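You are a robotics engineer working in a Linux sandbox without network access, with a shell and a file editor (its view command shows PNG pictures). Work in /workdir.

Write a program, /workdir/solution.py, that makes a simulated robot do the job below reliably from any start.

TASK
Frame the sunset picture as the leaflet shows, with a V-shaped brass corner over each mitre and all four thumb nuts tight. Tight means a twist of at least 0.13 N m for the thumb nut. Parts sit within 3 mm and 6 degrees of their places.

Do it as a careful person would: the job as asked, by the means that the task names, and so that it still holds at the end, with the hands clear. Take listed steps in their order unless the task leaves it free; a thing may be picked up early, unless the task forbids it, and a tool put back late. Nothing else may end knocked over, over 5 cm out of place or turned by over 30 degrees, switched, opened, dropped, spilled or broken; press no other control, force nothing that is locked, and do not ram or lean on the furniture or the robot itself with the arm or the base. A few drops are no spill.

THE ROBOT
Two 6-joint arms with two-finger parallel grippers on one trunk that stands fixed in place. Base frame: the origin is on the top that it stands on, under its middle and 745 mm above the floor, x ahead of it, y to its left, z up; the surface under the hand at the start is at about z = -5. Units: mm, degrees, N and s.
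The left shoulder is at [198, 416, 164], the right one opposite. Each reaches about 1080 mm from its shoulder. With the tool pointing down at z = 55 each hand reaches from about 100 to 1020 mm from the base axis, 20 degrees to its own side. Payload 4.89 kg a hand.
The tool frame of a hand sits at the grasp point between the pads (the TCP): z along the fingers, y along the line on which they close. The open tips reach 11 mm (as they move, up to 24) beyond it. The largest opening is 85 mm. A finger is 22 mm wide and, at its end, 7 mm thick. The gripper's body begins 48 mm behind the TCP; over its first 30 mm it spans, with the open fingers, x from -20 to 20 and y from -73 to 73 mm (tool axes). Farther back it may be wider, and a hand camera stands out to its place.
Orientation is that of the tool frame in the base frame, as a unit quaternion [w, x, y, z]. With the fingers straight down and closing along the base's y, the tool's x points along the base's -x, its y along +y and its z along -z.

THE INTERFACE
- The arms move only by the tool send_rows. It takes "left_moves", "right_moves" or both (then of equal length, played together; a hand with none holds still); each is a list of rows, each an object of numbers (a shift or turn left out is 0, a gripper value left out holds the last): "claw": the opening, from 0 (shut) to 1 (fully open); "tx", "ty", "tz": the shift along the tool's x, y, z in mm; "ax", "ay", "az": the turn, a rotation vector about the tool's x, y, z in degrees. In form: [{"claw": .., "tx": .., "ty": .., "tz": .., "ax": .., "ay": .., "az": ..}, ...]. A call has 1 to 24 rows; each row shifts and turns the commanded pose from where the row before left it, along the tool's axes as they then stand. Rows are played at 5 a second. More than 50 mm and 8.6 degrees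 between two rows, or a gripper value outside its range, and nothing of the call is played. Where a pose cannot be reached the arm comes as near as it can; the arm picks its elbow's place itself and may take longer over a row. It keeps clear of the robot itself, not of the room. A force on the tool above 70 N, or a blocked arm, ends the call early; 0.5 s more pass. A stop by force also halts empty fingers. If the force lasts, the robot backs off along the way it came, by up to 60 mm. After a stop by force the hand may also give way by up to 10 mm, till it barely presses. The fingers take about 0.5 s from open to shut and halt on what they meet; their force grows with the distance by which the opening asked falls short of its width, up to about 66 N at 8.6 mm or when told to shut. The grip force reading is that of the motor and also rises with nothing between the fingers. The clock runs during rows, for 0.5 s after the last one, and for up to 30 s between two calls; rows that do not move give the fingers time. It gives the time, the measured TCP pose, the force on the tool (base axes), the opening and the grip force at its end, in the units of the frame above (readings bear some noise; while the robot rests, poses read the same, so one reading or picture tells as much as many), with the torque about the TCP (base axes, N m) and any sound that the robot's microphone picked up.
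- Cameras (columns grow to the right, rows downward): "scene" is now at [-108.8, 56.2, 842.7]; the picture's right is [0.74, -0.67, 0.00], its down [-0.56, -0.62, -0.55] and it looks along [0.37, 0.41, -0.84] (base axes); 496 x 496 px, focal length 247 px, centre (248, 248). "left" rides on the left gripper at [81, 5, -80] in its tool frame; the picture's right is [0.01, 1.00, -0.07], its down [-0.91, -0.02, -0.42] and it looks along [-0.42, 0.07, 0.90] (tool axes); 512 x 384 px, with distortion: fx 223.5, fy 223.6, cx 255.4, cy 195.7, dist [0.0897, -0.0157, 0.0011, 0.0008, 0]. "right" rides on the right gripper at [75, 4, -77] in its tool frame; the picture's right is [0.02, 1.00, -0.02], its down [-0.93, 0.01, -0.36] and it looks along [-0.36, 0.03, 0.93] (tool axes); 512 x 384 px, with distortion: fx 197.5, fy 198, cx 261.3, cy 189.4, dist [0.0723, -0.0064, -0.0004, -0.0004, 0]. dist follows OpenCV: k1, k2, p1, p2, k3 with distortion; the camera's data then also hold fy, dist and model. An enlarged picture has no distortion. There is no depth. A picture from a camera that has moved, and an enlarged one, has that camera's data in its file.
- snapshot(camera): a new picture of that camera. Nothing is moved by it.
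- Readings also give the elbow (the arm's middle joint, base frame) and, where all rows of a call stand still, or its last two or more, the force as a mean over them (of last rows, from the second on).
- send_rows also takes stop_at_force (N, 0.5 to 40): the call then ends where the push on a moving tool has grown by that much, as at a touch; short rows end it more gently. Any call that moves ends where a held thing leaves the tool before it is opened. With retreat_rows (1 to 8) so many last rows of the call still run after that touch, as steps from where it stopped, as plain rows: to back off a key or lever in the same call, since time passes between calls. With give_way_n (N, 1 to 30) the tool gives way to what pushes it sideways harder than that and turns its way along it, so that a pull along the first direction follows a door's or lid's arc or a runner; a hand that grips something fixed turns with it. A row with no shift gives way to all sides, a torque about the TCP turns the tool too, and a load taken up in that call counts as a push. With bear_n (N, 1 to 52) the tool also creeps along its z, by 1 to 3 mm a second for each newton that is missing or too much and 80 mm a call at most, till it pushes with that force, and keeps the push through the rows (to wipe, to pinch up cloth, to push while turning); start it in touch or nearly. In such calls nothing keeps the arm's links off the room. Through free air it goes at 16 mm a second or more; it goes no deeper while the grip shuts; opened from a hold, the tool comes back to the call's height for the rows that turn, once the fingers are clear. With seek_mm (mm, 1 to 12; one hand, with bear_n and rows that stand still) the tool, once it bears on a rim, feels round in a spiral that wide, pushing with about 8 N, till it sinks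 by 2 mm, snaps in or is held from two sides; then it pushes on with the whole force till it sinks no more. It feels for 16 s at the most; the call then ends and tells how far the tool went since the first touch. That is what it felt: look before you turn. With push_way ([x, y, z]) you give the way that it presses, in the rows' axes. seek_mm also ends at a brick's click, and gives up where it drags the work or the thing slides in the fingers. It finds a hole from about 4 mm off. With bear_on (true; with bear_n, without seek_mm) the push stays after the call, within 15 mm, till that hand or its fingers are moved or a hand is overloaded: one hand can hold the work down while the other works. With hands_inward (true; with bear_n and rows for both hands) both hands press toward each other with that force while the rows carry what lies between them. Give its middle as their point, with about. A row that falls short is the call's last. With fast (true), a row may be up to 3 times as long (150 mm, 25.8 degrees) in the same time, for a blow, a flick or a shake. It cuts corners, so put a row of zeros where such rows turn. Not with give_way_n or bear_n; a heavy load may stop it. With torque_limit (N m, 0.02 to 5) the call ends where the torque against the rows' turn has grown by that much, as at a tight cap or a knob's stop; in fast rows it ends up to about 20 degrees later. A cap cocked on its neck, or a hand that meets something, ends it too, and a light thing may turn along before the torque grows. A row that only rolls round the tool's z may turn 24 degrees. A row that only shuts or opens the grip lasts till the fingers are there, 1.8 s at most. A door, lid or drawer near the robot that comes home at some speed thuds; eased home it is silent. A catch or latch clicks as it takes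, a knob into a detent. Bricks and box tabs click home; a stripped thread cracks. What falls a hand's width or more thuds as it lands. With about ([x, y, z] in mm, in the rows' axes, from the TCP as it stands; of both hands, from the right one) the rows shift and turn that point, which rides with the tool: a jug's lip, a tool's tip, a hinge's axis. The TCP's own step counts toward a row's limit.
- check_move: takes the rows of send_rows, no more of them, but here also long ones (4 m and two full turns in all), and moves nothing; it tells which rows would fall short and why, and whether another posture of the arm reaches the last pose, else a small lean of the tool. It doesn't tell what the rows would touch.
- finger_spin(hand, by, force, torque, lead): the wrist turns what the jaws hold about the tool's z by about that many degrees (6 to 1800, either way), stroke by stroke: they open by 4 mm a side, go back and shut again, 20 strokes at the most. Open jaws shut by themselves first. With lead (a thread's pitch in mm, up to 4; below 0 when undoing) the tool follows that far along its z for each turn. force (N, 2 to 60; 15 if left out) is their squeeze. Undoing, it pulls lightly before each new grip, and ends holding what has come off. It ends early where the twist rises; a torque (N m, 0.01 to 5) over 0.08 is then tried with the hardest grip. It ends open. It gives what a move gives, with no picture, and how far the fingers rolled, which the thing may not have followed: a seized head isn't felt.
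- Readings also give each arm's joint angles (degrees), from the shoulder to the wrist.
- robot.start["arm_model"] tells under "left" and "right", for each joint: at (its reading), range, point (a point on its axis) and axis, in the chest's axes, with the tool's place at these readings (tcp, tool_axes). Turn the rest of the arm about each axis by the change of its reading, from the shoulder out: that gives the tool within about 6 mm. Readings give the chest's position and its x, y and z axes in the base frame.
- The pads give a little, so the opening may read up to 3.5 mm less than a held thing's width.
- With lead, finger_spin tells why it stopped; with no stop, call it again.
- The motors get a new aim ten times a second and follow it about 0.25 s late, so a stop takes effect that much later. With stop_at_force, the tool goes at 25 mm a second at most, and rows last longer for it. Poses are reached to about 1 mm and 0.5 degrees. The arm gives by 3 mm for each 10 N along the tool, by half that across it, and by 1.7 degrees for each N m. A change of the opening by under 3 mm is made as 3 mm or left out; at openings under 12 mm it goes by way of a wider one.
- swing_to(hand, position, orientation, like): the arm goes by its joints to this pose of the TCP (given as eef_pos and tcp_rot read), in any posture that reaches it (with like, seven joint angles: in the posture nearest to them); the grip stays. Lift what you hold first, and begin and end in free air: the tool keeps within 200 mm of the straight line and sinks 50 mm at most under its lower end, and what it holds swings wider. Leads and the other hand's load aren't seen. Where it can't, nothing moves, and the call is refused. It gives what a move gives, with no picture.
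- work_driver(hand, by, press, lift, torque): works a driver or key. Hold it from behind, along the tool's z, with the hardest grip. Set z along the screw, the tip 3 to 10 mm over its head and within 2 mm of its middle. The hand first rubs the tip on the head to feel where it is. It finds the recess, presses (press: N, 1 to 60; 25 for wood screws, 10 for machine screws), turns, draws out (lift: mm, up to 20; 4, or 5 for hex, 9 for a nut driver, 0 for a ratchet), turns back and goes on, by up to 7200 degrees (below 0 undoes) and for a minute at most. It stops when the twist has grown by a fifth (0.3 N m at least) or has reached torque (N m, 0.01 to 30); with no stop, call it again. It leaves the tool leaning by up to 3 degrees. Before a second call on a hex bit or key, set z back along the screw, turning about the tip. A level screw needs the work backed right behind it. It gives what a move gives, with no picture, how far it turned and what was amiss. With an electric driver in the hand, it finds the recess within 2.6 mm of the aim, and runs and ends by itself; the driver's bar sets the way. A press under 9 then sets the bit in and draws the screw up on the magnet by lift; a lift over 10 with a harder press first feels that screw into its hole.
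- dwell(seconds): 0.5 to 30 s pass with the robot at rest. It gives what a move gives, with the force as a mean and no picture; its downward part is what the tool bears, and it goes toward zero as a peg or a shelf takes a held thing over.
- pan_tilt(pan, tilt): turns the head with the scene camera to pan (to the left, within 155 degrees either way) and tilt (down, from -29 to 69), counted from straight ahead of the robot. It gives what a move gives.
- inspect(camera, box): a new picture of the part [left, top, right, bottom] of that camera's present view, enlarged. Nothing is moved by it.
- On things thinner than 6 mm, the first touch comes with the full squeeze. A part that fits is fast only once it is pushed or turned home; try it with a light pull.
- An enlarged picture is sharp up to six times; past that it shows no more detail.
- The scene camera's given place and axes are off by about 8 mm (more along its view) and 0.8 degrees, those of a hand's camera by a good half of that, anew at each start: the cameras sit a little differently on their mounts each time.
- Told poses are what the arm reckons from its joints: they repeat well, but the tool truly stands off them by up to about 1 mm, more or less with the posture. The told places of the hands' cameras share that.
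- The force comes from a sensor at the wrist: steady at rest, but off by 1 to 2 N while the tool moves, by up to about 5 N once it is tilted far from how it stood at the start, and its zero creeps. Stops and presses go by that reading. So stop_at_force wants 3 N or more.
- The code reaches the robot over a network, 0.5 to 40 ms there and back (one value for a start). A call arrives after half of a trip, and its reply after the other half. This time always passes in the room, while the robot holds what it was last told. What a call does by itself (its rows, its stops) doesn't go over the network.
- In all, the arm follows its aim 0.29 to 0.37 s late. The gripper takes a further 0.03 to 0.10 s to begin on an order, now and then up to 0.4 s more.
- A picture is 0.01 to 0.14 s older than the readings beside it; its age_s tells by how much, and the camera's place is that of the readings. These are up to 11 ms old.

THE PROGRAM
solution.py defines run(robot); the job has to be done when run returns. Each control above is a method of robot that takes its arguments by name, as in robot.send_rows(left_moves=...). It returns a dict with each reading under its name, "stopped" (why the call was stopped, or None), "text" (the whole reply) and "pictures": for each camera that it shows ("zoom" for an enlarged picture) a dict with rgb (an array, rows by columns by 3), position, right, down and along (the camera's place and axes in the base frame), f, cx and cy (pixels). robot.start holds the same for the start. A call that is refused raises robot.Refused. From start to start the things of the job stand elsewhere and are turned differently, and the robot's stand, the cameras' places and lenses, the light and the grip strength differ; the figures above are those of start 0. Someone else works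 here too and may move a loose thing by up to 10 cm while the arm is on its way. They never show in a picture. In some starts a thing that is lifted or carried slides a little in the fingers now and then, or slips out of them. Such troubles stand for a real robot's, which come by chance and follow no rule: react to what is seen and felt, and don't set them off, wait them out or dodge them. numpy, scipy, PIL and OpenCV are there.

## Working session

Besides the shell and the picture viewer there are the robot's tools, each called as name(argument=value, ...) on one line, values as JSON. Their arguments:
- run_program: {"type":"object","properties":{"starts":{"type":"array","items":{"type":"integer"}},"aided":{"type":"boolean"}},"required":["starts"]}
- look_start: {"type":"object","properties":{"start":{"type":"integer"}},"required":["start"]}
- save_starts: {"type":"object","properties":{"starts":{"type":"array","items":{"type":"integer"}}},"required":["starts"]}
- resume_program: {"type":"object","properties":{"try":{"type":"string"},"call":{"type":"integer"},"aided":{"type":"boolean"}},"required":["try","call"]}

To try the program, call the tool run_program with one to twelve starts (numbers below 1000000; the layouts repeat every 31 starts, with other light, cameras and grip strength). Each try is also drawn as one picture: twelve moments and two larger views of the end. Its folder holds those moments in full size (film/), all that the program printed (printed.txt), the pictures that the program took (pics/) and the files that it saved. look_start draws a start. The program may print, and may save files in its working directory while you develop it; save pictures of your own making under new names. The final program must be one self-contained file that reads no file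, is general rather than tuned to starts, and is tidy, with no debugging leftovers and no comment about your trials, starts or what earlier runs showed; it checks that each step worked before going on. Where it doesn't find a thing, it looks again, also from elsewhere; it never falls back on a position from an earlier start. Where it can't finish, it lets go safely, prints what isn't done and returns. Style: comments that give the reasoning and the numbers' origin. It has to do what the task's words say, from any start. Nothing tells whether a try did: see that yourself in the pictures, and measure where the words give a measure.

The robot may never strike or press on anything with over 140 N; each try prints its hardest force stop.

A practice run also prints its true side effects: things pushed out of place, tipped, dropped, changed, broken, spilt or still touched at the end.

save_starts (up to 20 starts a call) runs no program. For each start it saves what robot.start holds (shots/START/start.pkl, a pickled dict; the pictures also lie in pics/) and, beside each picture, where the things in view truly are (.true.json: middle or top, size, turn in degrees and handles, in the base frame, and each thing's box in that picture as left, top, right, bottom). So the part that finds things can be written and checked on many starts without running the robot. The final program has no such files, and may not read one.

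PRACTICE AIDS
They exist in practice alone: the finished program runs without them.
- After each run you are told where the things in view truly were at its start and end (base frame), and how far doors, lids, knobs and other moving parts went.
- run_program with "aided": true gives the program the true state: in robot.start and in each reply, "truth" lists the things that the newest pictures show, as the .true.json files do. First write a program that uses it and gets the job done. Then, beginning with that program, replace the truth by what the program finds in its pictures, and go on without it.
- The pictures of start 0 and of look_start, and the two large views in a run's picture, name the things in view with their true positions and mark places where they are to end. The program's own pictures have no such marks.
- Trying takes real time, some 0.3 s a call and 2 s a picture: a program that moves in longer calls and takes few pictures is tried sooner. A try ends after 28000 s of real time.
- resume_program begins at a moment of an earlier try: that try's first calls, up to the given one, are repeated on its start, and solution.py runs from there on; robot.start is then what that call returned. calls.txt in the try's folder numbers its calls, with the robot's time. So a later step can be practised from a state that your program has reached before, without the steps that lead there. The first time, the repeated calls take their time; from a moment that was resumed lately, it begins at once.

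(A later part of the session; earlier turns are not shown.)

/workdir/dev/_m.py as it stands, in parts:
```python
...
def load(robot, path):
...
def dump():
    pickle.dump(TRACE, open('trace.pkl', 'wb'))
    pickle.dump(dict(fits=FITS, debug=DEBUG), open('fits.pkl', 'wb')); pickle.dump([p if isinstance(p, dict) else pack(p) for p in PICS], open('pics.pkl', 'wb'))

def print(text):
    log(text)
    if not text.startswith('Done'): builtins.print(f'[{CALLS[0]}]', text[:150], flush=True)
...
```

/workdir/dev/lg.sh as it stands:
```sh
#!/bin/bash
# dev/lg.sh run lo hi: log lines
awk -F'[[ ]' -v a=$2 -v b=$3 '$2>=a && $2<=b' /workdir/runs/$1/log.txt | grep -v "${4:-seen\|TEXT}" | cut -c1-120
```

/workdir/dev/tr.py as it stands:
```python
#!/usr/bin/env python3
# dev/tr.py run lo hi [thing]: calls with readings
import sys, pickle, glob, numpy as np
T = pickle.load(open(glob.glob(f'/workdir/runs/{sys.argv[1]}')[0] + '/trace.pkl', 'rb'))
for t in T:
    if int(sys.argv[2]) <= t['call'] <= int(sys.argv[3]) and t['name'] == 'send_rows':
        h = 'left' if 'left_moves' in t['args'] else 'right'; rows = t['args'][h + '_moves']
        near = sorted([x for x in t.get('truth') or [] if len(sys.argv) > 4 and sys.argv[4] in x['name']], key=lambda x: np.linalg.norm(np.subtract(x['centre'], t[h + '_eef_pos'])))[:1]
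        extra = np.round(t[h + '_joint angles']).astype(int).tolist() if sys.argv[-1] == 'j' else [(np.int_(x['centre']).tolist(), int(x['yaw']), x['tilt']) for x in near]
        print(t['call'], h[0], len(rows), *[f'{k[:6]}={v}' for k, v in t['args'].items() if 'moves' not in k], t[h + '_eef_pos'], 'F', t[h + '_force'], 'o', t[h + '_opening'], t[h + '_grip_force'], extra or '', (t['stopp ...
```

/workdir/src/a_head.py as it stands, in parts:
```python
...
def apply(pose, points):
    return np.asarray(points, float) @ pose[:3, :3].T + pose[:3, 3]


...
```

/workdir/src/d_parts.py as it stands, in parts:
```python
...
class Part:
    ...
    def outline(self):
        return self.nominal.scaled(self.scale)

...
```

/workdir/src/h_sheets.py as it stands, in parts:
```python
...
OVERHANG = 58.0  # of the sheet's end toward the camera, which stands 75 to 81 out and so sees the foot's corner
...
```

View /workdir/dev/m.png

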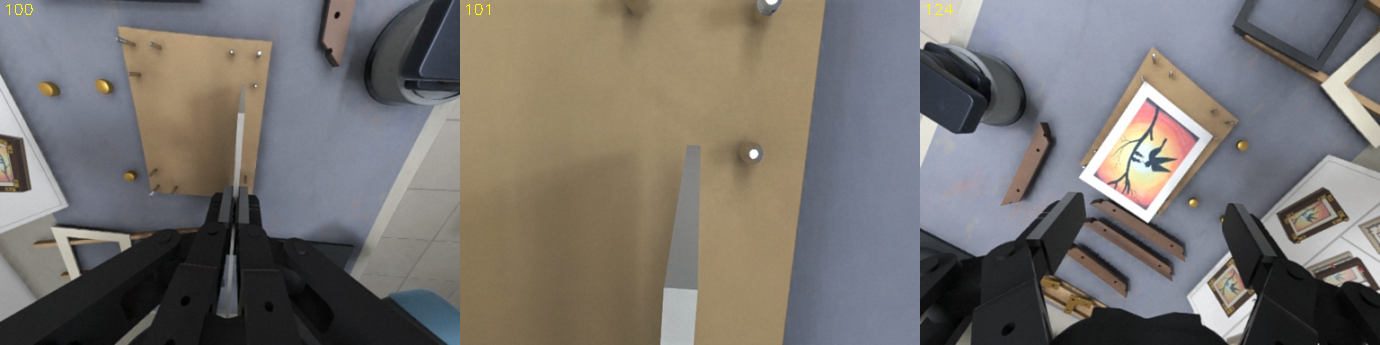

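```bash
cd /workdir && dev/lg.sh 041_start311 258 345 | grep -v "plan\|panel" | cut -c1-100; python3 dev/pp.py 041_start311 t "long frame" 258 345 | cut -c1-120; dev/lg.sh 041_start316 240 300 | grep -v "plan\|panel"| cut -c1-100;  python3 dev/pp.py 041_start316 t "long frame" 240 300 | cut -c1-120
```

```text
[265 467s] in hand [ 0.59 -0.2   2.76 -1.08  3.79 -0.06] 0.62
[268 472s] short 20.53 [ 0.6 -0.4 -0.7]
[269 476s] wiggle 0.4 6.13 [ 2.2 -0.9  4. ]
[270 480s] wiggle 1.2 2.13 [2.9 0.  6. ]
[271 484s] wiggle 2.2 2.03 [-0.2 -1.3  7.9]
[272 487s] wiggle 3.2 2.33 [-0.2 -0.6  8.2]
[277 495s] seat long rail [0.39 2.98 0.2 ] 0.39
[283 500s] seat long rail [ 0.6  -1.28  0.48] 0.23
[283 500s] Trouble with a long rail: the long rail is not down on its seat.
[299 522s] measure long rail [-3.17  0.44  0.    0.   -0.   -0.9 ] 0.54
[299 522s] fetch long rail -5.19
[299 522s] shove [-29.54  -5.21   0.  ]
[309 547s] measure long rail [-1.33  0.64 -0.   -0.    0.    0.23] 0.5
[309 547s] fetch long rail 0.12
[315 560s] spot [ 530.3 -263.4   -5.   -69.     0. ] 0.98
[319 568s] straddle long rail 13.07 6.74
[319 568s] Trouble with a long rail: the fingers missed the fallen long rail.
[331 582s] measure long rail [ 3.18 -0.38 -0.   -0.   -0.    1.16] 0.52
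[331 582s] fetch long rail 2.88
[337 595s] spot [ 529.3 -253.4   -5.   -69.     0. ] 0.97
[342 610s] straddle long rail 13.07 6.74
[342 610s] Trouble with a long rail: the fingers missed the fallen long rail.
261 [((264, -11, 70), -6, 0), ((324, -187, 5), 5, 0)]
264 [((279, -57, 69), -7, 0), ((324, -187, 5), 5, 0)]
277 [((273, -91, 5), -6, 180), ((324, -187, 5), 5, 0)]
306 [((244, -95, 5), -6, 180), ((324, -187, 5), 5, 0)]
325 [((243, -102, 5), -7, 180), ((324, -187, 5), 5, 0)]
[242 448s] in hand [ 0.16  0.36  0.06 -0.    0.17 -0.1 ] 0.96
[245 452s] short 20.28 [5.3 1.7 0.7]
[246 456s] wiggle 0.4 20.28 [ 7.6 -3.3  7.5]
[247 459s] wiggle 1.2 19.88 [ 5.9 -2.5  8.9]
[248 463s] wiggle 2.2 18.08 [ 5.7 -1.   9.1]
[249 467s] wiggle 3.2 3.68 [ 5.7 -2.1  3.2]
[256 479s] seat long rail [0.28 0.68 0.1 ] 0.26
[262 484s] seat long rail [-0.17  0.53 -1.36] 0.24
[262 484s] Trouble with a long rail: the long rail is not down on its seat.
[278 504s] measure long rail [ 1.63  0.72  0.   -0.   -0.    0.83] 0.57
[278 504s] fetch long rail 1.4
[285 526s] spot [-14.6 241.   -2.6  93.3   0. ] 0.96
[289 538s] straddle long rail 0.0 25.25
[289 538s] Trouble with a long rail: the fingers missed the fallen long rail.
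241 [((188, 312, 70), -82, 0), ((288, 25, 7), 11, 0)]
256 [((173, 310, 22), -89, 9), ((288, 25, 7), 11, 0)]
259 [((172, 310, 22), -89, 9), ((288, 25, 7), 11, 0)]
262 [((171, 310, 22), -90, 9), ((288, 25, 7), 11, 0)]
266 [((170, 310, 22), -91, 10), ((288, 25, 7), 11, 0)]
269 [((170, 309, 22), -91, 10), ((288, 25, 7), 11, 0)]
272 [((169, 309, 22), -91, 10), ((288, 25, 7), 11, 0)]
275 [((168, 309, 22), -92, 11), ((288, 25, 7), 11, 0)]
278 [((167, 309, 21), -92, 11), ((288, 25, 7), 11, 0)]
281 [((166, 309, 21), -93, 12), ((288, 25, 7), 11, 0)]
285 [((164, 309, 21), -94, 12), ((288, 25, 7), 11, 0)]
296 [((159, 308, 15), -95, 6), ((288, 25, 7), 11, 0)]
```

```bash
cd /workdir && dev/lg.sh 041_start310 208 560 | grep -v "plan\|panel\|spot" | sed -e 's/measure long rail \[.*\]/m/' -e 's/ [0-9]*s\]/]/' -e 's/Trouble with a long rail/T/' | cut -c1-70 | tr '\n' ' '; python3 dev/pp.py 041_start310 t "long frame" 200 560 | cut -c1-120 | awk '!s[substr($0,4)]++'; grep seen runs/041_start310/log.txt | awk -F'[[ ]' '$2>=215 && $2<=270' | cut -c1-100
```

```text
[208] grip long rail 27.1 27.34 [210] T: the left arm: stopped in row 8 (left hand): the held thing le [232] T: the long rail is not where it seemed to be. [242] m 0.46 [242] fetch long rail 2.85 [253] straddle long rail 0.0 26.4 [253] T: the fingers missed the fallen long rail. [265] m 0.43 [265] fetch long rail 2.85 [275] straddle long rail 0.0 26.5 [275] T: the fingers missed the fallen long rail. [288] m 0.44 [288] fetch long rail 2.85 [299] straddle long rail 0.0 26.31 [299] T: the fingers missed the fallen long rail. [311] m 0.44 [311] fetch long rail 2.38 [321] straddle long rail 0.0 26.27 [321] T: the fingers missed the fallen long rail. [333] m 0.43 [333] fetch long rail 1.65 [343] straddle long rail 0.0 25.8 [343] T: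 the fingers missed the fallen long rail. [356] m 0.67 [356] fetch long rail -1.24 [356] shove [ 28.19 -10.26   0.  ] [367] m 0.3 [367] fetch long rail 4.0 [377] straddle long rail 33.47 1.1 [378] grip long rail 35.2 35.2 [392] m 0.2 [400] lies [(49, 63, 15193), (180, -117, 14432), (49, -117, 13753)] [404] turn 49 left 12 [408] grip long rail 35.2 35.44 [421] m 0.95 [425] m 0.99 [428] m 1.0 [430] grip long rail 27.1 27.34 [438] in hand [-0.07  0.55  0.19 -0.    0.03 -0.09] 0.99 [442] short 2.74 [ 0.5 -0.2  0.6] [443] wiggle 0.4 2.64 [-0.5 -1.3  6.8] [444] wiggle 1.2 2.64 [-0.2 -2.7  8.2] [445] wiggle 2.2 2.44 [-1.1 -3.3  9.3] [446] wiggle 3.2 2.04 [-0.8 -3.4  9. ] [452] seat long rail [0.49 0.46 0.02] 0.96 [454] touch -0.62 0 [455] Done: a long rail. [455] STEP 8 a long rail [475] T: no long rail is in sight. [495] T: no long rail is in sight. [523] m 0.33 [523] fetch long rail 3.33 [534] straddle long rail 21.68 -0.05 [535] grip long rail 22.8 22.8 [554] m 0.43 214 [((313, 487, 9), -160, 90), ((314, 448, 3), 16, 49)]
259 [((312, 488, 9), -160, 90), ((314, 449, 3), 15, 49)]
282 [((312, 489, 9), -160, 90), ((314, 449, 3), 15, 49)]
305 [((312, 490, 9), -160, 90), ((314, 450, 3), 15, 49)]
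327 [((312, 491, 9), -160, 90), ((314, 451, 3), 15, 49)]
349 [((312, 492, 9), -163, 90), ((315, 454, 3), 14, 49)]
364 [((312, 492, 9), -163, 90), ((343, 443, 3), 14, 49)]
389 [((53, 767, 3), -117, 49), ((312, 492, 9), -163, 90)]
418 [((144, 665, 35), 178, 0), ((312, 492, 9), -163, 90)]
434 [((261, 645, 78), 88, 0), ((312, 492, 9), -163, 90)]
437 [((296, 657, 78), 88, 0), ((312, 492, 9), -163, 90)]
452 [((296, 656, 21), 88, 0), ((312, 492, 9), -163, 90)]
545 [((82, 929, 9), -87, 90), ((296, 656, 21), 88, 0)]
[220 376s]    seen long rail [ 311.1  458.5    8.4 -164.     0. ] 0.24
[220 376s]    seen long rail [ 298.3  486.8   -4.2 -160.7    0. ] 0.18
[220 376s]    seen long rail [236.5 493.6  -4.2  16.    0. ] 0.09
[226 388s]    seen long rail [ 311.7  454.6    8.4 -162.6    0. ] 0.24
[226 388s]    seen long rail [ 299.   485.5   -4.2 -160.     0. ] 0.15
[226 388s]    seen long rail [236.9 494.1  -4.2  16.    0. ] 0.09
[226 388s]    seen long rail [506.8 532.3   8.4  91.3   0. ] 0.07
[226 388s]    seen long rail [308.7 462.6   8.4  28.5   0. ] 0.06
[232 399s]    seen long rail [ 310.   457.5    8.4 -161.9    0. ] 0.21
[232 399s]    seen long rail [299.5 479.9  -4.2  20.    0. ] 0.14
[232 399s]    seen long rail [235.3 493.3  -4.2  16.    0. ] 0.1
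[242 416s]    seen long rail [ 314.6  452.8    8.4 -163.3    0. ] 0.12
[242 416s]    seen long rail [235.6 492.8  -4.2  16.7   0. ] 0.1
[242 416s]    seen long rail [ 317.9  442.6    8.4 -164.     0. ] 0.08
[242 416s]    seen long rail [ 303.5  486.    -4.2 -162.8    0. ] 0.06
[265 458s]    seen long rail [ 313.8  453.6    8.4 -163.3    0. ] 0.1
[265 458s]    seen long rail [235.9 495.   -4.2  15.3   0. ] 0.09
[265 458s]    seen long rail [ 304.5  488.5   -4.2 -160.7    0. ] 0.07
```

```bash
cd /workdir && python3 dev/pp.py 041_start316 241 256 262 -c 3 -s 0.9; python3 dev/tr.py 041_start316 240 252 | cut -c1-150; dev/lg.sh 041_start316 228 262 | grep "plan\|panel"; python3 dev/pp.py 041_start316 t "panel" 230 260; sed -n 1,/'def view'/p src/e_cell.py
```

```text
240 r 1 [190.9, 292.0, 98.6] F [1.2, -0.6, 0.2] o 23.9 29.7  
242 r 5 [188.5, 291.1, 99.6] F [3.2, 0.7, 2.3] o 23.9 30.4  
243 r 1 [182.9, 290.1, 83.9] F [6.7, 0.3, 2.3] o 24.7 29.9  
244 r 7 stop_a=4.0 [182.6, 289.8, 68.0] F [4.5, 1.2, 0.5] o 25.5 29.6  row 7: the force on the tool changed by as mu
245 r 10 stop_a=4.0 [182.7, 289.7, 67.9] F [5.3, 1.7, 0.7] o 25.5 30.1  row 3: the force on the tool changed by as mu
246 r 15 bear_n=9 [182.6, 290.0, 67.9] F [7.6, -3.3, 7.5] o 25.5 29.4  
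247 r 15 bear_n=9 [182.3, 290.3, 67.5] F [5.9, -2.5, 8.9] o 25.5 30.1  
248 r 15 bear_n=9 [182.2, 290.2, 65.7] F [5.7, -1.0, 9.1] o 25.5 29.8  
249 r 15 bear_n=9 [181.9, 289.5, 51.3] F [5.7, -2.1, 3.2] o 25.5 29.5  
250 r 1 [182.1, 289.2, 51.2] F [0.3, 0.4, 1.7] o 48.1 0.1  
251 r 5 [179.7, 290.5, 85.6] F [-0.1, 0.4, 0.1] o 48.1 0.0  
252 r 24 [316.2, 278.0, 144.3] F [-0.5, 0.6, 0.2] o 85.3 0.0  
[241 446s] panel [0.2  3.72 0.45] 0.99
[256 479s] panel [-0.06 -3.93  1.23] 0.73
[259 481s] panel [ 0.   -0.29  0.1 ] 0.59
[262 484s] panel [-0.35 -0.26 -0.07] 0.76
256 [((263, 324, 20), -80, 0)]

# ---------------------------------------------------------------------------------------------------------------------
# The cell: what is known of the room, and moves through it. One arm works at a time while the other waits aside.

POLE = [((0, 0, z), 55) for z in (0, 40)] + [((-0.17 * z, 0, z), 40) for z in range(80, 880, 40)]  # the head's stand
PARKED = (330.0, 430.0)  # a waiting hand's distance from its base, and its height
CARRY = 68.0  # over the table; clears the finished frame, which is 53 mm high
RACK_ZONE = ((-340, 400, 0), (-90, 620, 175))  # from the leaflet's foot: kept clear of until the upright sheets are found
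WAYS = [*itertools.product((CARRY, 130, 200, 300), ((0, 2000), (340, 2000)), (True, False)),
        *itertools.product((100, 200, 300, 400), ((340, 600), (340, 480), (300, 300)), (False,))]


class Cell:
    def __init__(self, robot):
        self.robot = robot
        self.readings = dict(robot.start)
        self.left, self.right = Arm(self, 'left'), Arm(self, 'right')
        self.working = self.left
        self.table = -5.0  # as told, until it is measured
        self.scale = 1.0
        self.parts = []
        self.panel = None
        self.slot = None  # where the picture stood in the rack
        self.leaflet = None  # the pose of the middle of its foot, x toward the wall
        self.leaflet_half = 260.0  # half its width, with room for error until it is measured
        self.carry = 230.0  # the least height of a way; it clears the upright sheets until these are found
        self.surveys = 0
        self.attempt = 0  # at the present step; a new attempt looks from another side
        self.mistaken = []  # (kind, place) of what proved not to be there
        self.astray = set()  # the kinds of which a part has fallen or is missing: it may lie anywhere and anyhow
        self.spot = None  # the clear place on the mat to which such a part was last brought

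    def call(self, name, **arguments):
        try:
            reply = getattr(self.robot, name)(**arguments)
        except self.robot.Refused as refusal:
            raise Trouble(f'{name} was refused: {refusal}') from refusal
        self.readings.update(reply)
        return reply

    @property
    def arms(self):
        """Those that can work, the one that is at work first."""
        return [arm for arm in (self.working, self.other(self.working)) if arm.calibrated]

    def other(self, arm):
        return self.right if arm is self.left else self.left

    def loose(self, *kinds):
        return [part for part in self.parts if part.seat is None and part.kind in kinds]

    def seated(self, *kinds):
        return [part for part in self.parts if part.seat is not None and part.kind in kinds]

    def free_seats(self, kind):
        taken = [part.seat[:2, 3] for part in self.seated(kind)]
        return [turns for turns in seats_of(kind, self.scale)
                if not any(np.linalg.norm(turns[0][:2, 3] - place) < 20 for place in taken)]

    def set_panel(self, pose):
        self.panel.pose = pose
        for part in self.seated(*ORDER):
            part.pose = pose @ part.seat

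    def forget(self, part, reason):
        self.parts.remove(part)
        self.mistaken.append((part.kind, part.pose[:2, 3]))
        return Trouble(f'the {part.kind} {reason}')

    # Clearance

    def leaflet_distance(self, points):
        x, y, z = np.moveaxis(apply(inverse(self.leaflet), points), -1, 0)
        slope = np.radians(LEAFLET_SLOPE)
        wedge = np.maximum.reduce([np.cos(slope) * z - np.sin(slope) * x, np.abs(y) - self.leaflet_half, z - 285])
        return np.minimum(wedge, 185 - x)  # the wall is just behind its top

    def room_distance(self, points):
        """How far points are from the leaflet, the wall behind it, the head's stand and the sheets in the rack."""
        centres, radii = (np.array(column) for column in zip(*POLE))
        distance = np.min(np.linalg.norm(points[:, None] - centres, axis=2) - radii, axis=1)
        if self.leaflet is not None:
            distance = np.minimum(distance, self.leaflet_distance(points))
            if self.slot is None:
                distance = np.minimum(distance, box_distance(apply(inverse(self.leaflet), points), *RACK_ZONE))
        for part in self.loose('picture', 'pane'):  # thickened, so that no way passes through between two of its steps
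            distance = np.minimum(distance, part.distance(points) - 15)
        return distance

    def room_clearance(self, arm, joints):
        """The rack may stand close to the base, which turns on the spot and so needs no margin."""
        return np.min((self.room_distance(arm.chain.spheres(joints)) - arm.chain.radii)[arm.chain.swings])

    def clearance(self, arm, joints, load=NOTHING, parked=False):
        """The least room that the arm, and what it holds, has to the room and to the other arm (once it is parked)."""
        centres, radii, link = arm.chain.spheres(joints), arm.chain.radii, arm.chain.link
        other = self.other(arm)
        theirs = other.chain.spheres(other.parking if parked else other.joints)
        points = apply(arm.chain.forward(joints), np.r_[load, [[0, 0, 15]]])
        least = np.where(link < 5, 50, 0.7 * radii)  # check_move has the arms meet at these gaps; 50 is safe for all

        def gap(a, a_radii, b, b_radii):
            return np.min(np.linalg.norm(a[:, None] - b, axis=2) - np.reshape(a_radii, (-1, 1)) - b_radii)

        return min(self.room_clearance(arm, joints),
                   np.min((centres[:, 2] - radii)[(link > 0) & (link < 5)]) - self.table - 55,
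                   max(gap(centres, radii + 50, theirs, other.chain.radii), gap(centres, radii + least, theirs, other.chain.radii) / 4),
                   gap(centres[link == 5], radii[link == 5], centres[link < 2], radii[link < 2]),
                   gap(points, 12, centres[link < 3], radii[link < 3]), gap(points, 0, theirs, other.chain.radii),
                   np.min(self.room_distance(points)) + 10, *(4 * np.abs(joints - stop).max() - 12 for stop in arm.barred))

    def ease(self, arm, poses, load=NOTHING):
        """How comfortable a run of poses is: its least clearance in mm or slack in thirds of a degree; 30 is plenty."""
        joints, least = arm.chain.solve(poses[0]), 30.0
        for pose in poses:
            joints = None if joints is None else arm.chain.follow(pose, joints)
            if joints is None:
                return -99.0
            least = min(least, self.clearance(arm, joints, load, parked=True), 3 * arm.chain.slack(joints))
        return least

    # Ways

    def raised(self, arm, pose, height):
        """The pose, lifted if need be till the fingers and what they hold are this high over the table."""
        lowest = apply(pose, np.r_[arm.load, [[0, 0, 24]]])[:, 2].min()
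        return shift(z=max(0, self.table + height - lowest)) @ pose

    def way(self, arm, goal, height, straight, radii):
        """Joint angles along a way: up to `height`, to within `radii` of the arm's base, across in a straight line or
        by the joints, and likewise down to the goal. None where the arm cannot follow."""
        chain = arm.chain
        tops = [self.raised(arm, pose, height) for pose in (arm.aim, goal)]
        spokes = [(pose[:3, 3] - chain.base)[:2] for pose in tops]
        ends = [shift(*unit(spoke) * np.clip(np.linalg.norm(spoke), *radii) - spoke) @ top for spoke, top in zip(spokes, tops)]
        path = [chain.follow(arm.aim, arm.joints)]

        def extend(a, b):
            distance, angle = apart(a, b)
            count = int(max(distance / 40, angle / 8)) + 1
            for i in range(count if distance + angle > 0.5 else 0):
                if path[-1] is not None:
                    path.append(chain.follow(between(a, b, (i + 1) / count), path[-1]))

        extend(arm.aim, tops[0])
        extend(tops[0], ends[0])
        if straight:
            extend(*ends)
        else:
            first, last = path[-1], chain.solve(goal)
            last = chain.follow(ends[1], last)
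            if first is None or last is None:
                return None
            poses = [chain.forward(first + share * (last - first)) for share in np.linspace(0, 1, 9)]
            length, angle = np.sum([apart(a, b) for a, b in zip(poses, poses[1:])], axis=0)
            count = int(max(length / 42, angle / 7.8)) + 1
            for share in np.arange(1, count + 1) / count:  # the joints' way may sag: keep it up
                joints = first + share * (last - first)
                path.append(chain.follow(self.raised(arm, chain.forward(joints), height), joints))
        extend(ends[1], tops[1])
        extend(tops[1], goal)
        return None if any(joints is None or chain.slack(joints) < -3 for joints in path[1:]) else path

    def travel(self, arm, goal, opening=None):
        """Takes the lowest way to the goal that keeps 20 mm clear of everything, or as clear as its ends are."""
        last = arm.chain.solve(goal)
        if last is None:
            raise NoWay(f'the {arm.name} arm does not reach {goal[:3, 3].round()}')
        half = (arm.opening if opening is None else opening) / 2 + 7
        load = np.r_[arm.load, [[0, -half, 15], [0, half, 15]]]
        wanted = min(20, self.clearance(arm, arm.joints, load) - 2, self.clearance(arm, last, load) - 2)
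        ways = []
        for height, radii, straight in WAYS:
            path = self.way(arm, goal, max(height, self.carry), straight, radii)
            if path is None:
                continue
            gap = min((self.clearance(arm, a + share * (b - a), load)
                       for a, b in zip(path, path[1:]) for share in (1 / 3, 2 / 3, 1)), default=wanted)
            if gap >= min(2 * wanted, wanted, 3):
                ways.append((gap, [arm.chain.forward(joints) for joints in path[1:-1]] + [goal]))
            if gap >= wanted:
                break
        if not ways:
            raise NoWay(f'the {arm.name} arm finds no clear way to {goal[:3, 3].round()}')
        poses = max(ways, key=lambda way: way[0])[1]
        if arm.held:  # start and stop gently with a part in the hand
            poses = [between(arm.aim, poses[0], 0.3), *poses[:-1], between(([arm.aim] + poses)[-2], goal, 0.7), goal]
        start = arm.aim
        try:
            arm.play(poses, opening)
            if np.linalg.norm(arm.force) > 15:
                raise Blocked(f'the {arm.name} hand has met something')
        except Blocked:  # back off along the way, or every new way would start in the same touch
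            reached = np.argmin([sum(apart(arm.pose, pose)) for pose in poses])
            arm.play([start, *poses][reached::-1][:3])
            raise
        if max(apart(arm.aim, goal)) > 1:
            arm.line(goal)
        distance, angle = apart(arm.pose, goal)
        if distance > 6 or angle > 3:
            raise Trouble(f'the {arm.name} arm ended {distance:.0f} mm and {angle:.0f} degrees off its aim')

    def draw_in(self, arm):
        """Back toward its base and up, without any swing: the one move that is safe before the room is known."""
        away = unit((arm.aim[:3, 3] - arm.chain.base)[:2])
        goal = lying(*(arm.chain.base[:2] + PARKED[0] * away), PARKED[1], yaw_of(arm.aim @ DOWN)) @ DOWN
        arm.line(arm.chain.forward(np.r_[arm.joints[0], arm.chain.solve(goal)[1:]]), 45, opening=85)
        arm.parking = arm.joints

    def choose_parking(self):
        """An arm waits drawn in, and swung outward as far as the wall and the sheets in the rack let it: 120 degrees
        take even its shoulder, which sticks out sideways, out of the other arm's way."""
        for arm, side in ((self.left, 1), (self.right, -1)):
            def is_free(joints):
                centres, radii = arm.chain.spheres(joints), arm.chain.radii
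                return np.min(self.leaflet_distance(centres) - radii) > 110 and self.room_clearance(arm, joints) > 20

            sweep = [arm.chain.solve(lying(*arm.chain.base[:2], PARKED[1], side * swing) @ shift(x=PARKED[0]) @ DOWN)
                     for swing in range(-20, 125, 5)]
            for arm.parking in itertools.takewhile(is_free, itertools.dropwhile(lambda joints: not is_free(joints), sweep)):
                pass

    def park(self, arm):
        if np.abs(arm.joints - arm.parking).max() > 3:
            self.travel(arm, arm.chain.forward(arm.parking), opening=85)

    def change_to(self, arm):
        self.park(self.other(arm))
        self.working = arm

    def heading(self, arm, point):
        """The yaw at which the hand's camera is on the side of the arm's own base."""
        return np.degrees(np.arctan2(*(point - arm.chain.base)[1::-1]))

    # Pictures

    def arm_bodies(self, looking=None):
        """The arms, what they hold and the head's stand as small convex bodies, to mask them in pictures."""
        ball = unit(np.array([p for p in itertools.product((-1, 0, 1), repeat=3) if any(p)], float))[::2]
        spheres, grippers = POLE[:14], []
        for arm in (self.left, self.right):
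            keep = arm.chain.link < (5 if arm is looking else 6)
            spheres += zip(arm.chain.spheres(arm.joints)[keep], arm.chain.radii[keep])
            grippers += gripper_bodies(arm.pose, arm.opening)
            if arm.held:
                grippers += Part(arm.held.kind, arm.pose @ inverse(arm.hold), self.scale).bodies()
        return [centre + 1.15 * radius * np.r_[ball, -ball] for centre, radius in spheres] + grippers

    def overview(self, point):
        """The head camera's picture toward a point."""
        self.call('pan_tilt', pan=round(np.degrees(np.arctan2(point[1], point[0] + 150))), tilt=55)
        self.call('dwell', seconds=0.5)
        return Picture(self.call('snapshot', camera='scene')['pictures']['scene'], hidden=self.arm_bodies())

    def look(self, arm):
        arm.play([arm.aim])  # a picture is older than the readings, so the arm has to have stood a moment
        data = self.call('snapshot', camera=arm.name)['pictures'][arm.name]
        arm.note_mount(data)
        return Picture(data, arm.camera_error, gripper_bodies(arm.pose, arm.opening))

    def enlarge(self, arm, picture, points, margin):
        """An enlarged picture of where these points lie in one just taken, with a margin in mm round them."""
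        points = np.reshape(points, (-1, 1, 3)) + box_corners((-margin, -margin, 0), (margin, margin, 0))
        pixels = np.clip(picture.project(points.reshape(-1, 3))[0], 0, picture.size - 1)
        low, high = pixels.min(0), pixels.max(0)
        half = np.clip(((high - low + 16) / picture.size).max(), 1 / 6, 1) * picture.size / 2  # sharp up to 6 times
        middle = np.clip((low + high) / 2, half, picture.size - half)
        box = np.r_[middle - half, middle + half].astype(int).tolist()
        return Picture(self.call('inspect', camera=arm.name, box=box)['pictures']['zoom'], arm.camera_error, picture.hidden)

    def in_sight(self, arm, tool, point):
        """False if an arm would stand between the hand's camera and the point."""
        ray = np.linspace((tool @ arm.mount)[:3, 3], point, 20)[:, None]
        other = self.other(arm)
        return all((np.linalg.norm(ray - chain.spheres(joints), axis=2) > chain.radii)[:, chain.link < 4].all()
                   for chain, joints in ((arm.chain, arm.chain.solve(tool)), (other.chain, other.joints)))

    def view(self, arm, point, height, directions=None):
```

View /workdir/dev/m.png

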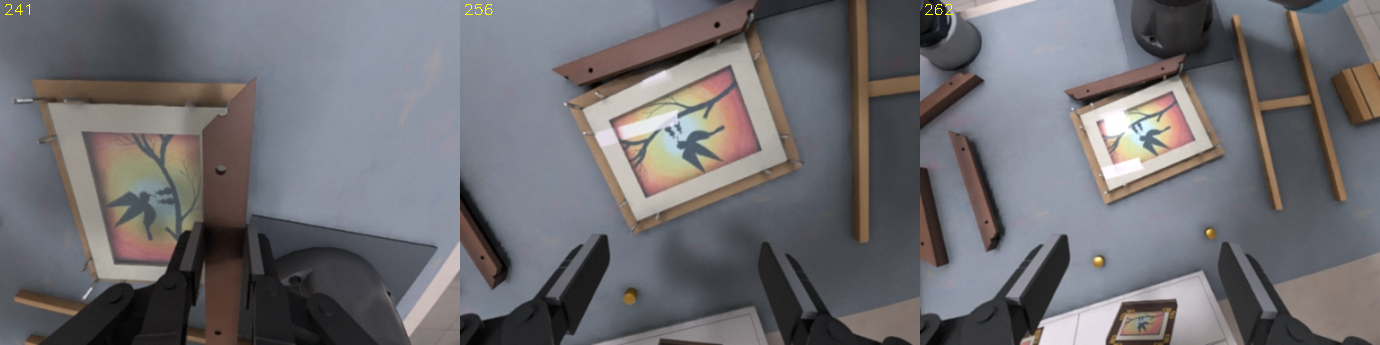

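```bash
cd /workdir && cat > dev/t49.py <<'EOF'
exec(open('dev/off.py').read())
out = []
for run in sorted(glob.glob('runs/03[4-9]_*') + glob.glob('runs/04*')):
    if not os.path.exists(run + '/state_2.pkl'): continue
    cell = load(None, run + '/state_2.pkl')
    pts = apply(cell.panel.pose, cell.panel.outline.points)[:, :2]
    out.append((round(np.linalg.norm(pts - cell.left.chain.base[:2], axis=1).min()), int(run.split('start')[1]) % 31, round(np.linalg.norm(pts, axis=1).min())))
print(sorted(set(out))[:14], sorted(set(out), key=lambda o: o[2])[:4])
xs = OVERHANG + np.arange(-26, 22, 0.25); ims = []
for run in sorted(glob.glob('runs/03[4-9]_*') + glob.glob('runs/04*')):
    if not os.path.exists(run + '/fits.pkl'): continue
    for strips in pickle.load(open(run + '/fits.pkl', 'rb'))['debug']:
        if isinstance(strips, np.ndarray) and strips.shape[1] == len(xs):
            slope = 4 * np.linalg.norm(gaussian_filter1d(strips, 2, axis=1, order=1), axis=2).max(0)
            peaks = np.flatnonzero((slope == maximum_filter(slope, 9)) & (slope > 6))
            ims.append((run, strips))
            if len(peaks) != 1 or slope.max() < 20 or abs(xs[peaks[0]] - 60) > 9: print(run[-12:], [(float(xs[p]), int(slope[p])) for p in peaks], round(float(np.median(slope)), 1))
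pickle.dump(ims, open('dev/strips.pkl', 'wb'))
EOF
python3 dev/t49.py
```

```text
[(102, 6, 280), (104, 6, 281), (129, 0, 550), (137, 28, 221), (141, 13, 330), (141, 13, 331), (142, 8, 177), (162, 11, 556), (182, 21, 313), (192, 24, 216), (193, 26, 118), (213, 17, 216), (214, 20, 231), (219, 5, 198)] [(299, 1, 103), (298, 1, 103), (193, 26, 118), (304, 29, 121)]
034_start124 [(34.0, 9), (36.5, 8), (51.5, 6), (53.75, 6), (55.25, 6), (57.25, 8), (60.0, 23)] 2.5
034_start124 [(47.25, 24), (49.75, 7), (52.0, 7), (54.5, 9), (57.25, 34), (67.25, 7)] 3.0
034_start130 [(50.75, 10), (53.5, 9), (57.75, 57)] 3.0
034_start132 [(53.25, 9), (57.75, 62)] 1.8
034_start132 [(47.25, 15), (52.75, 6), (58.25, 36)] 2.3
034_start135 [(32.75, 8), (35.5, 7), (44.5, 6), (49.75, 6), (52.75, 8), (57.75, 31), (66.75, 6)] 4.5
034_start135 [(38.0, 16), (43.5, 9), (46.25, 8), (49.25, 8), (51.75, 6), (54.25, 8), (58.0, 33)] 4.6
034_start137 [(33.0, 8), (34.75, 7), (37.75, 12), (42.25, 6), (49.5, 7), (52.5, 7), (54.75, 8), (57.75, 9), (60.5, 26)] 5.4
034_start137 [(41.25, 16), (52.0, 7), (57.75, 34)] 2.2
034_start145 [(45.5, 7), (49.5, 6), (51.0, 6), (54.0, 6), (56.0, 6), (58.25, 67), (63.25, 10), (67.0, 11)] 2.9
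034_start145 [(44.5, 14), (58.25, 24)] 1.9
034_start147 [(36.5, 57), (53.5, 8), (55.0, 8), (57.5, 55)] 2.2
034_start147 [(34.75, 31), (44.25, 13), (51.5, 7), (57.75, 41)] 2.3
034_start148 [(43.75, 10), (54.25, 7), (57.75, 15)] 2.2
034_start149 [(32.75, 77), (61.0, 38)] 2.0
034_start149 [(49.0, 14), (52.25, 6), (59.75, 40)] 2.6
034_start153 [(33.0, 45), (57.75, 40)] 2.9
034_start153 [(34.75, 28), (49.5, 13), (52.0, 8), (53.75, 6), (55.0, 6), (59.0, 43)] 3.6
034_start154 [(33.25, 8), (35.75, 8), (37.75, 8), (40.5, 8), (42.5, 8), (44.5, 8), (47.0, 7), (49.25, 7), (51.0, 7), (54.0, 9), (56.25, 8), (59.25, 55)] 6.1
034_start154 [(46.5, 16), (54.75, 7), (56.75, 7), (58.75, 7), (64.5, 41)] 2.5
035_start124 [(32.75, 8), (35.0, 9), (39.25, 13), (51.25, 17), (54.0, 18), (56.75, 19), (59.5, 20), (61.5, 57)] 3.8
035_start124 [(50.0, 22), (53.5, 6), (56.75, 8), (59.25, 29), (67.25, 7)] 2.7
035_start130 [(53.25, 9), (56.75, 10), (59.75, 52)] 2.9
035_start130 [(33.0, 11), (57.5, 8), (63.0, 41)] 2.8
035_start132 [(54.25, 11), (59.0, 71)] 1.9
035_start132 [(48.0, 17), (54.25, 7), (58.5, 38)] 2.4
035_start134 [(33.5, 7), (37.0, 7), (41.25, 9), (44.0, 8), (45.75, 6), (48.0, 7), (50.75, 6), (53.25, 7), (56.5, 7), (58.5, 7), (61.25, 7), (65.0, 43)] 6.2
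035_start134 [(33.0, 6), (36.0, 10), (38.5, 6), (44.75, 10), (47.25, 11), (49.0, 10), (51.5, 11), (53.25, 11), (55.75, 11), (58.75, 39)] 5.5
035_start134 [(58.5, 18), (63.5, 6)] 2.8
035_start137 [(36.5, 9), (39.25, 10), (42.25, 7), (52.5, 6), (56.0, 6), (61.25, 8), (64.25, 25)] 4.4
035_start137 [(44.25, 16), (55.25, 6), (59.75, 34)] 2.2
035_start157 [(35.75, 7), (59.25, 30)] 3.2
035_start157 [(34.75, 19), (50.5, 6), (55.5, 6), (58.25, 36)] 2.5
035_start170 [(36.75, 15), (57.75, 32)] 1.5
035_start173 [(59.0, 7), (61.25, 46)] 2.1
035_start173 [(47.0, 9), (60.25, 7), (62.25, 17)] 2.4
035_start174 [(33.0, 8), (35.75, 8), (38.0, 9), (40.25, 8), (42.25, 12), (47.0, 8), (48.75, 7), (50.5, 7), (52.75, 9), (55.25, 9), (57.25, 8), (60.75, 8), (66.75, 35)] 7.3
035_start175 [(54.75, 13), (58.25, 46)] 2.7
035_start175 [(45.5, 19), (55.75, 9), (58.25, 35)] 2.6
036_start124 [(32.75, 8), (35.0, 12), (45.75, 15), (49.25, 14), (51.0, 14), (53.25, 17), (58.0, 57)] 3.9
036_start124 [(49.25, 17), (53.75, 8), (58.5, 30), (66.25, 7)] 2.6
036_start130 [(49.75, 7), (51.25, 8), (53.25, 9), (55.0, 9), (57.75, 54)] 2.8
036_start134 [(34.0, 8), (36.25, 9), (40.5, 10), (49.0, 14), (52.0, 13), (55.5, 14), (57.25, 13), (59.5, 12), (63.0, 50)] 8.0
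036_start134 [(57.75, 16), (63.25, 8)] 2.7
036_start172 [(35.75, 16), (56.5, 40)] 2.6
036_start173 [(54.5, 7), (58.75, 50)] 2.4
036_start173 [(44.5, 15), (56.25, 7), (58.0, 19), (62.75, 6)] 1.9
036_start174 [(33.25, 11), (35.75, 13), (37.5, 11), (43.5, 12), (46.5, 13), (49.0, 13), (52.0, 13), (56.75, 13), (59.25, 40)] 6.7
036_start174 [(45.75, 23), (54.5, 10), (58.5, 48)] 2.4
036_start177 [(52.0, 33), (75.0, 16), (78.75, 7)] 2.8
036_start177 [(62.5, 10), (64.25, 11), (68.0, 14), (69.75, 15), (73.0, 31)] 3.7
036_start181 [(41.0, 98), (57.5, 6), (60.5, 41)] 2.0
036_start181 [(37.0, 49), (46.75, 6), (49.25, 17), (52.5, 13), (57.5, 62)] 3.0
036_start183 [(43.0, 6), (56.5, 61)] 2.8
037_start187 [(35.25, 9), (57.0, 8), (60.25, 52)] 2.6
037_start187 [(46.25, 23), (56.25, 10), (59.25, 47), (75.75, 6), (78.0, 8)] 3.9
037_start188 [(34.0, 10), (36.25, 10), (38.5, 10), (42.25, 8), (44.25, 10), (46.5, 9), (48.25, 8), (53.75, 51)] 3.0
037_start189 [(32.5, 80), (36.75, 6), (53.25, 6), (57.25, 40)] 3.6
037_start189 [(32.75, 18), (46.75, 18), (53.0, 8), (57.25, 46), (68.25, 7), (72.75, 6)] 3.6
037_start190 [(34.5, 10), (39.25, 12), (40.5, 12), (42.5, 11), (44.5, 12), (46.75, 13), (48.75, 13), (52.25, 13), (54.75, 12), (56.0, 12), (59.25, 40)] 9.8
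037_start190 [(57.0, 9), (64.5, 6), (68.5, 6)] 3.0
037_start191 [(45.5, 6), (53.5, 7), (57.0, 7), (59.25, 59), (66.5, 10), (69.75, 9)] 2.3
037_start191 [(46.5, 13), (53.25, 6), (56.75, 6), (59.0, 6), (62.0, 6), (64.5, 49), (68.25, 6)] 3.2
037_start193 [(58.0, 78), (67.25, 9), (70.75, 7)] 3.4
037_start193 [(40.25, 19), (52.25, 6), (55.0, 6), (57.75, 24)] 3.2
037_start195 [(42.25, 15), (52.0, 7), (58.25, 43)] 3.0
037_start200 [(46.5, 12), (49.25, 12), (51.75, 13), (56.5, 57)] 1.9
037_start200 [(46.75, 25), (50.25, 6), (54.75, 17), (57.5, 54)] 2.0
037_start201 [(39.5, 11), (60.75, 29)] 1.9
037_start202 [(74.25, 65)] 3.1
037_start202 [(38.5, 15), (42.25, 6), (47.5, 6), (50.0, 7), (56.25, 49)] 2.6
040_start130 [(51.75, 8), (55.0, 10), (57.75, 54)] 2.7
040_start130 [(34.75, 15), (59.0, 41)] 3.0
040_start134 [(35.0, 10), (37.25, 7), (41.0, 9), (43.5, 10), (45.75, 10), (48.0, 10), (50.5, 10), (57.75, 52)] 5.6
040_start134 [(56.5, 6), (59.25, 31)] 1.8
040_start137 [(33.25, 10), (46.0, 7), (49.25, 8), (52.75, 8), (56.25, 25)] 4.2
040_start137 [(44.25, 15), (60.0, 33)] 2.0
040_start148 [(43.0, 16), (51.25, 6), (57.25, 45), (67.5, 8), (72.5, 6)] 2.1
040_start154 [(34.0, 7), (36.25, 8), (38.75, 7), (42.5, 7), (45.25, 8), (47.25, 7), (49.5, 7), (51.5, 7), (55.25, 13), (59.25, 70)] 5.8
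040_start154 [(44.25, 16), (54.5, 9), (58.75, 46), (65.25, 6)] 2.4
040_start170 [(37.75, 16), (58.25, 33)] 1.6
040_start177 [(41.5, 10), (56.5, 42)] 2.6
040_start182 [(50.75, 6), (53.75, 6), (56.25, 6), (58.0, 6), (60.0, 8), (63.25, 64), (66.25, 7)] 4.3
040_start182 [(44.25, 18), (62.5, 7), (65.5, 50), (67.75, 6)] 3.1
040_start189 [(32.75, 68), (58.0, 38), (73.25, 6)] 3.4
040_start190 [(34.25, 11), (37.0, 12), (41.0, 11), (44.25, 12), (47.75, 13), (53.75, 14), (56.5, 13), (58.75, 40)] 10.1
040_start190 [(58.5, 10), (65.0, 7), (69.0, 6)] 2.7
041_start310 [(34.0, 11), (36.5, 12), (40.25, 11), (41.75, 11), (46.5, 11), (49.0, 11), (53.0, 11), (56.75, 12), (59.75, 73), (69.0, 6)] 9.7
041_start310 [(42.25, 20), (51.5, 6), (57.25, 34), (68.0, 9)] 3.7
041_start311 [(62.75, 7), (66.0, 40)] 1.9
041_start311 [(42.0, 17), (53.5, 6), (58.0, 36), (74.25, 6)] 3.0
041_start312 [(55.0, 11), (60.75, 71), (65.25, 24), (70.0, 23)] 2.1
041_start312 [(52.25, 10), (58.5, 63)] 1.8
041_start313 [(34.75, 85), (65.25, 28)] 2.2
041_start314 [(34.5, 14), (38.25, 14), (41.5, 13), (50.25, 16), (53.0, 17), (55.25, 16), (58.25, 18), (60.5, 15), (64.0, 40)] 13.0
041_start314 [(51.0, 7), (55.25, 13), (57.25, 34), (66.25, 6), (70.25, 6)] 2.0
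041_start315 [(56.25, 67), (65.25, 16), (69.5, 12)] 2.8
041_start315 [(47.0, 12), (65.25, 38), (69.0, 7), (73.5, 6)] 2.4
041_start316 [(50.25, 6), (57.0, 6), (59.75, 52)] 1.5
041_start316 [(34.75, 12), (57.0, 29)] 2.2
041_start317 [(54.5, 6), (60.5, 51)] 2.1
041_start317 [(51.75, 10), (68.5, 16)] 2.1
041_start318 [(47.75, 6), (49.25, 7), (53.0, 52)] 2.1
041_start318 [(47.0, 17), (53.25, 7), (54.75, 7), (58.25, 39)] 2.3
041_start319 [(32.75, 6), (34.5, 8), (57.0, 21)] 1.5
041_start319 [(39.5, 7), (59.75, 6), (64.25, 33)] 2.7
```

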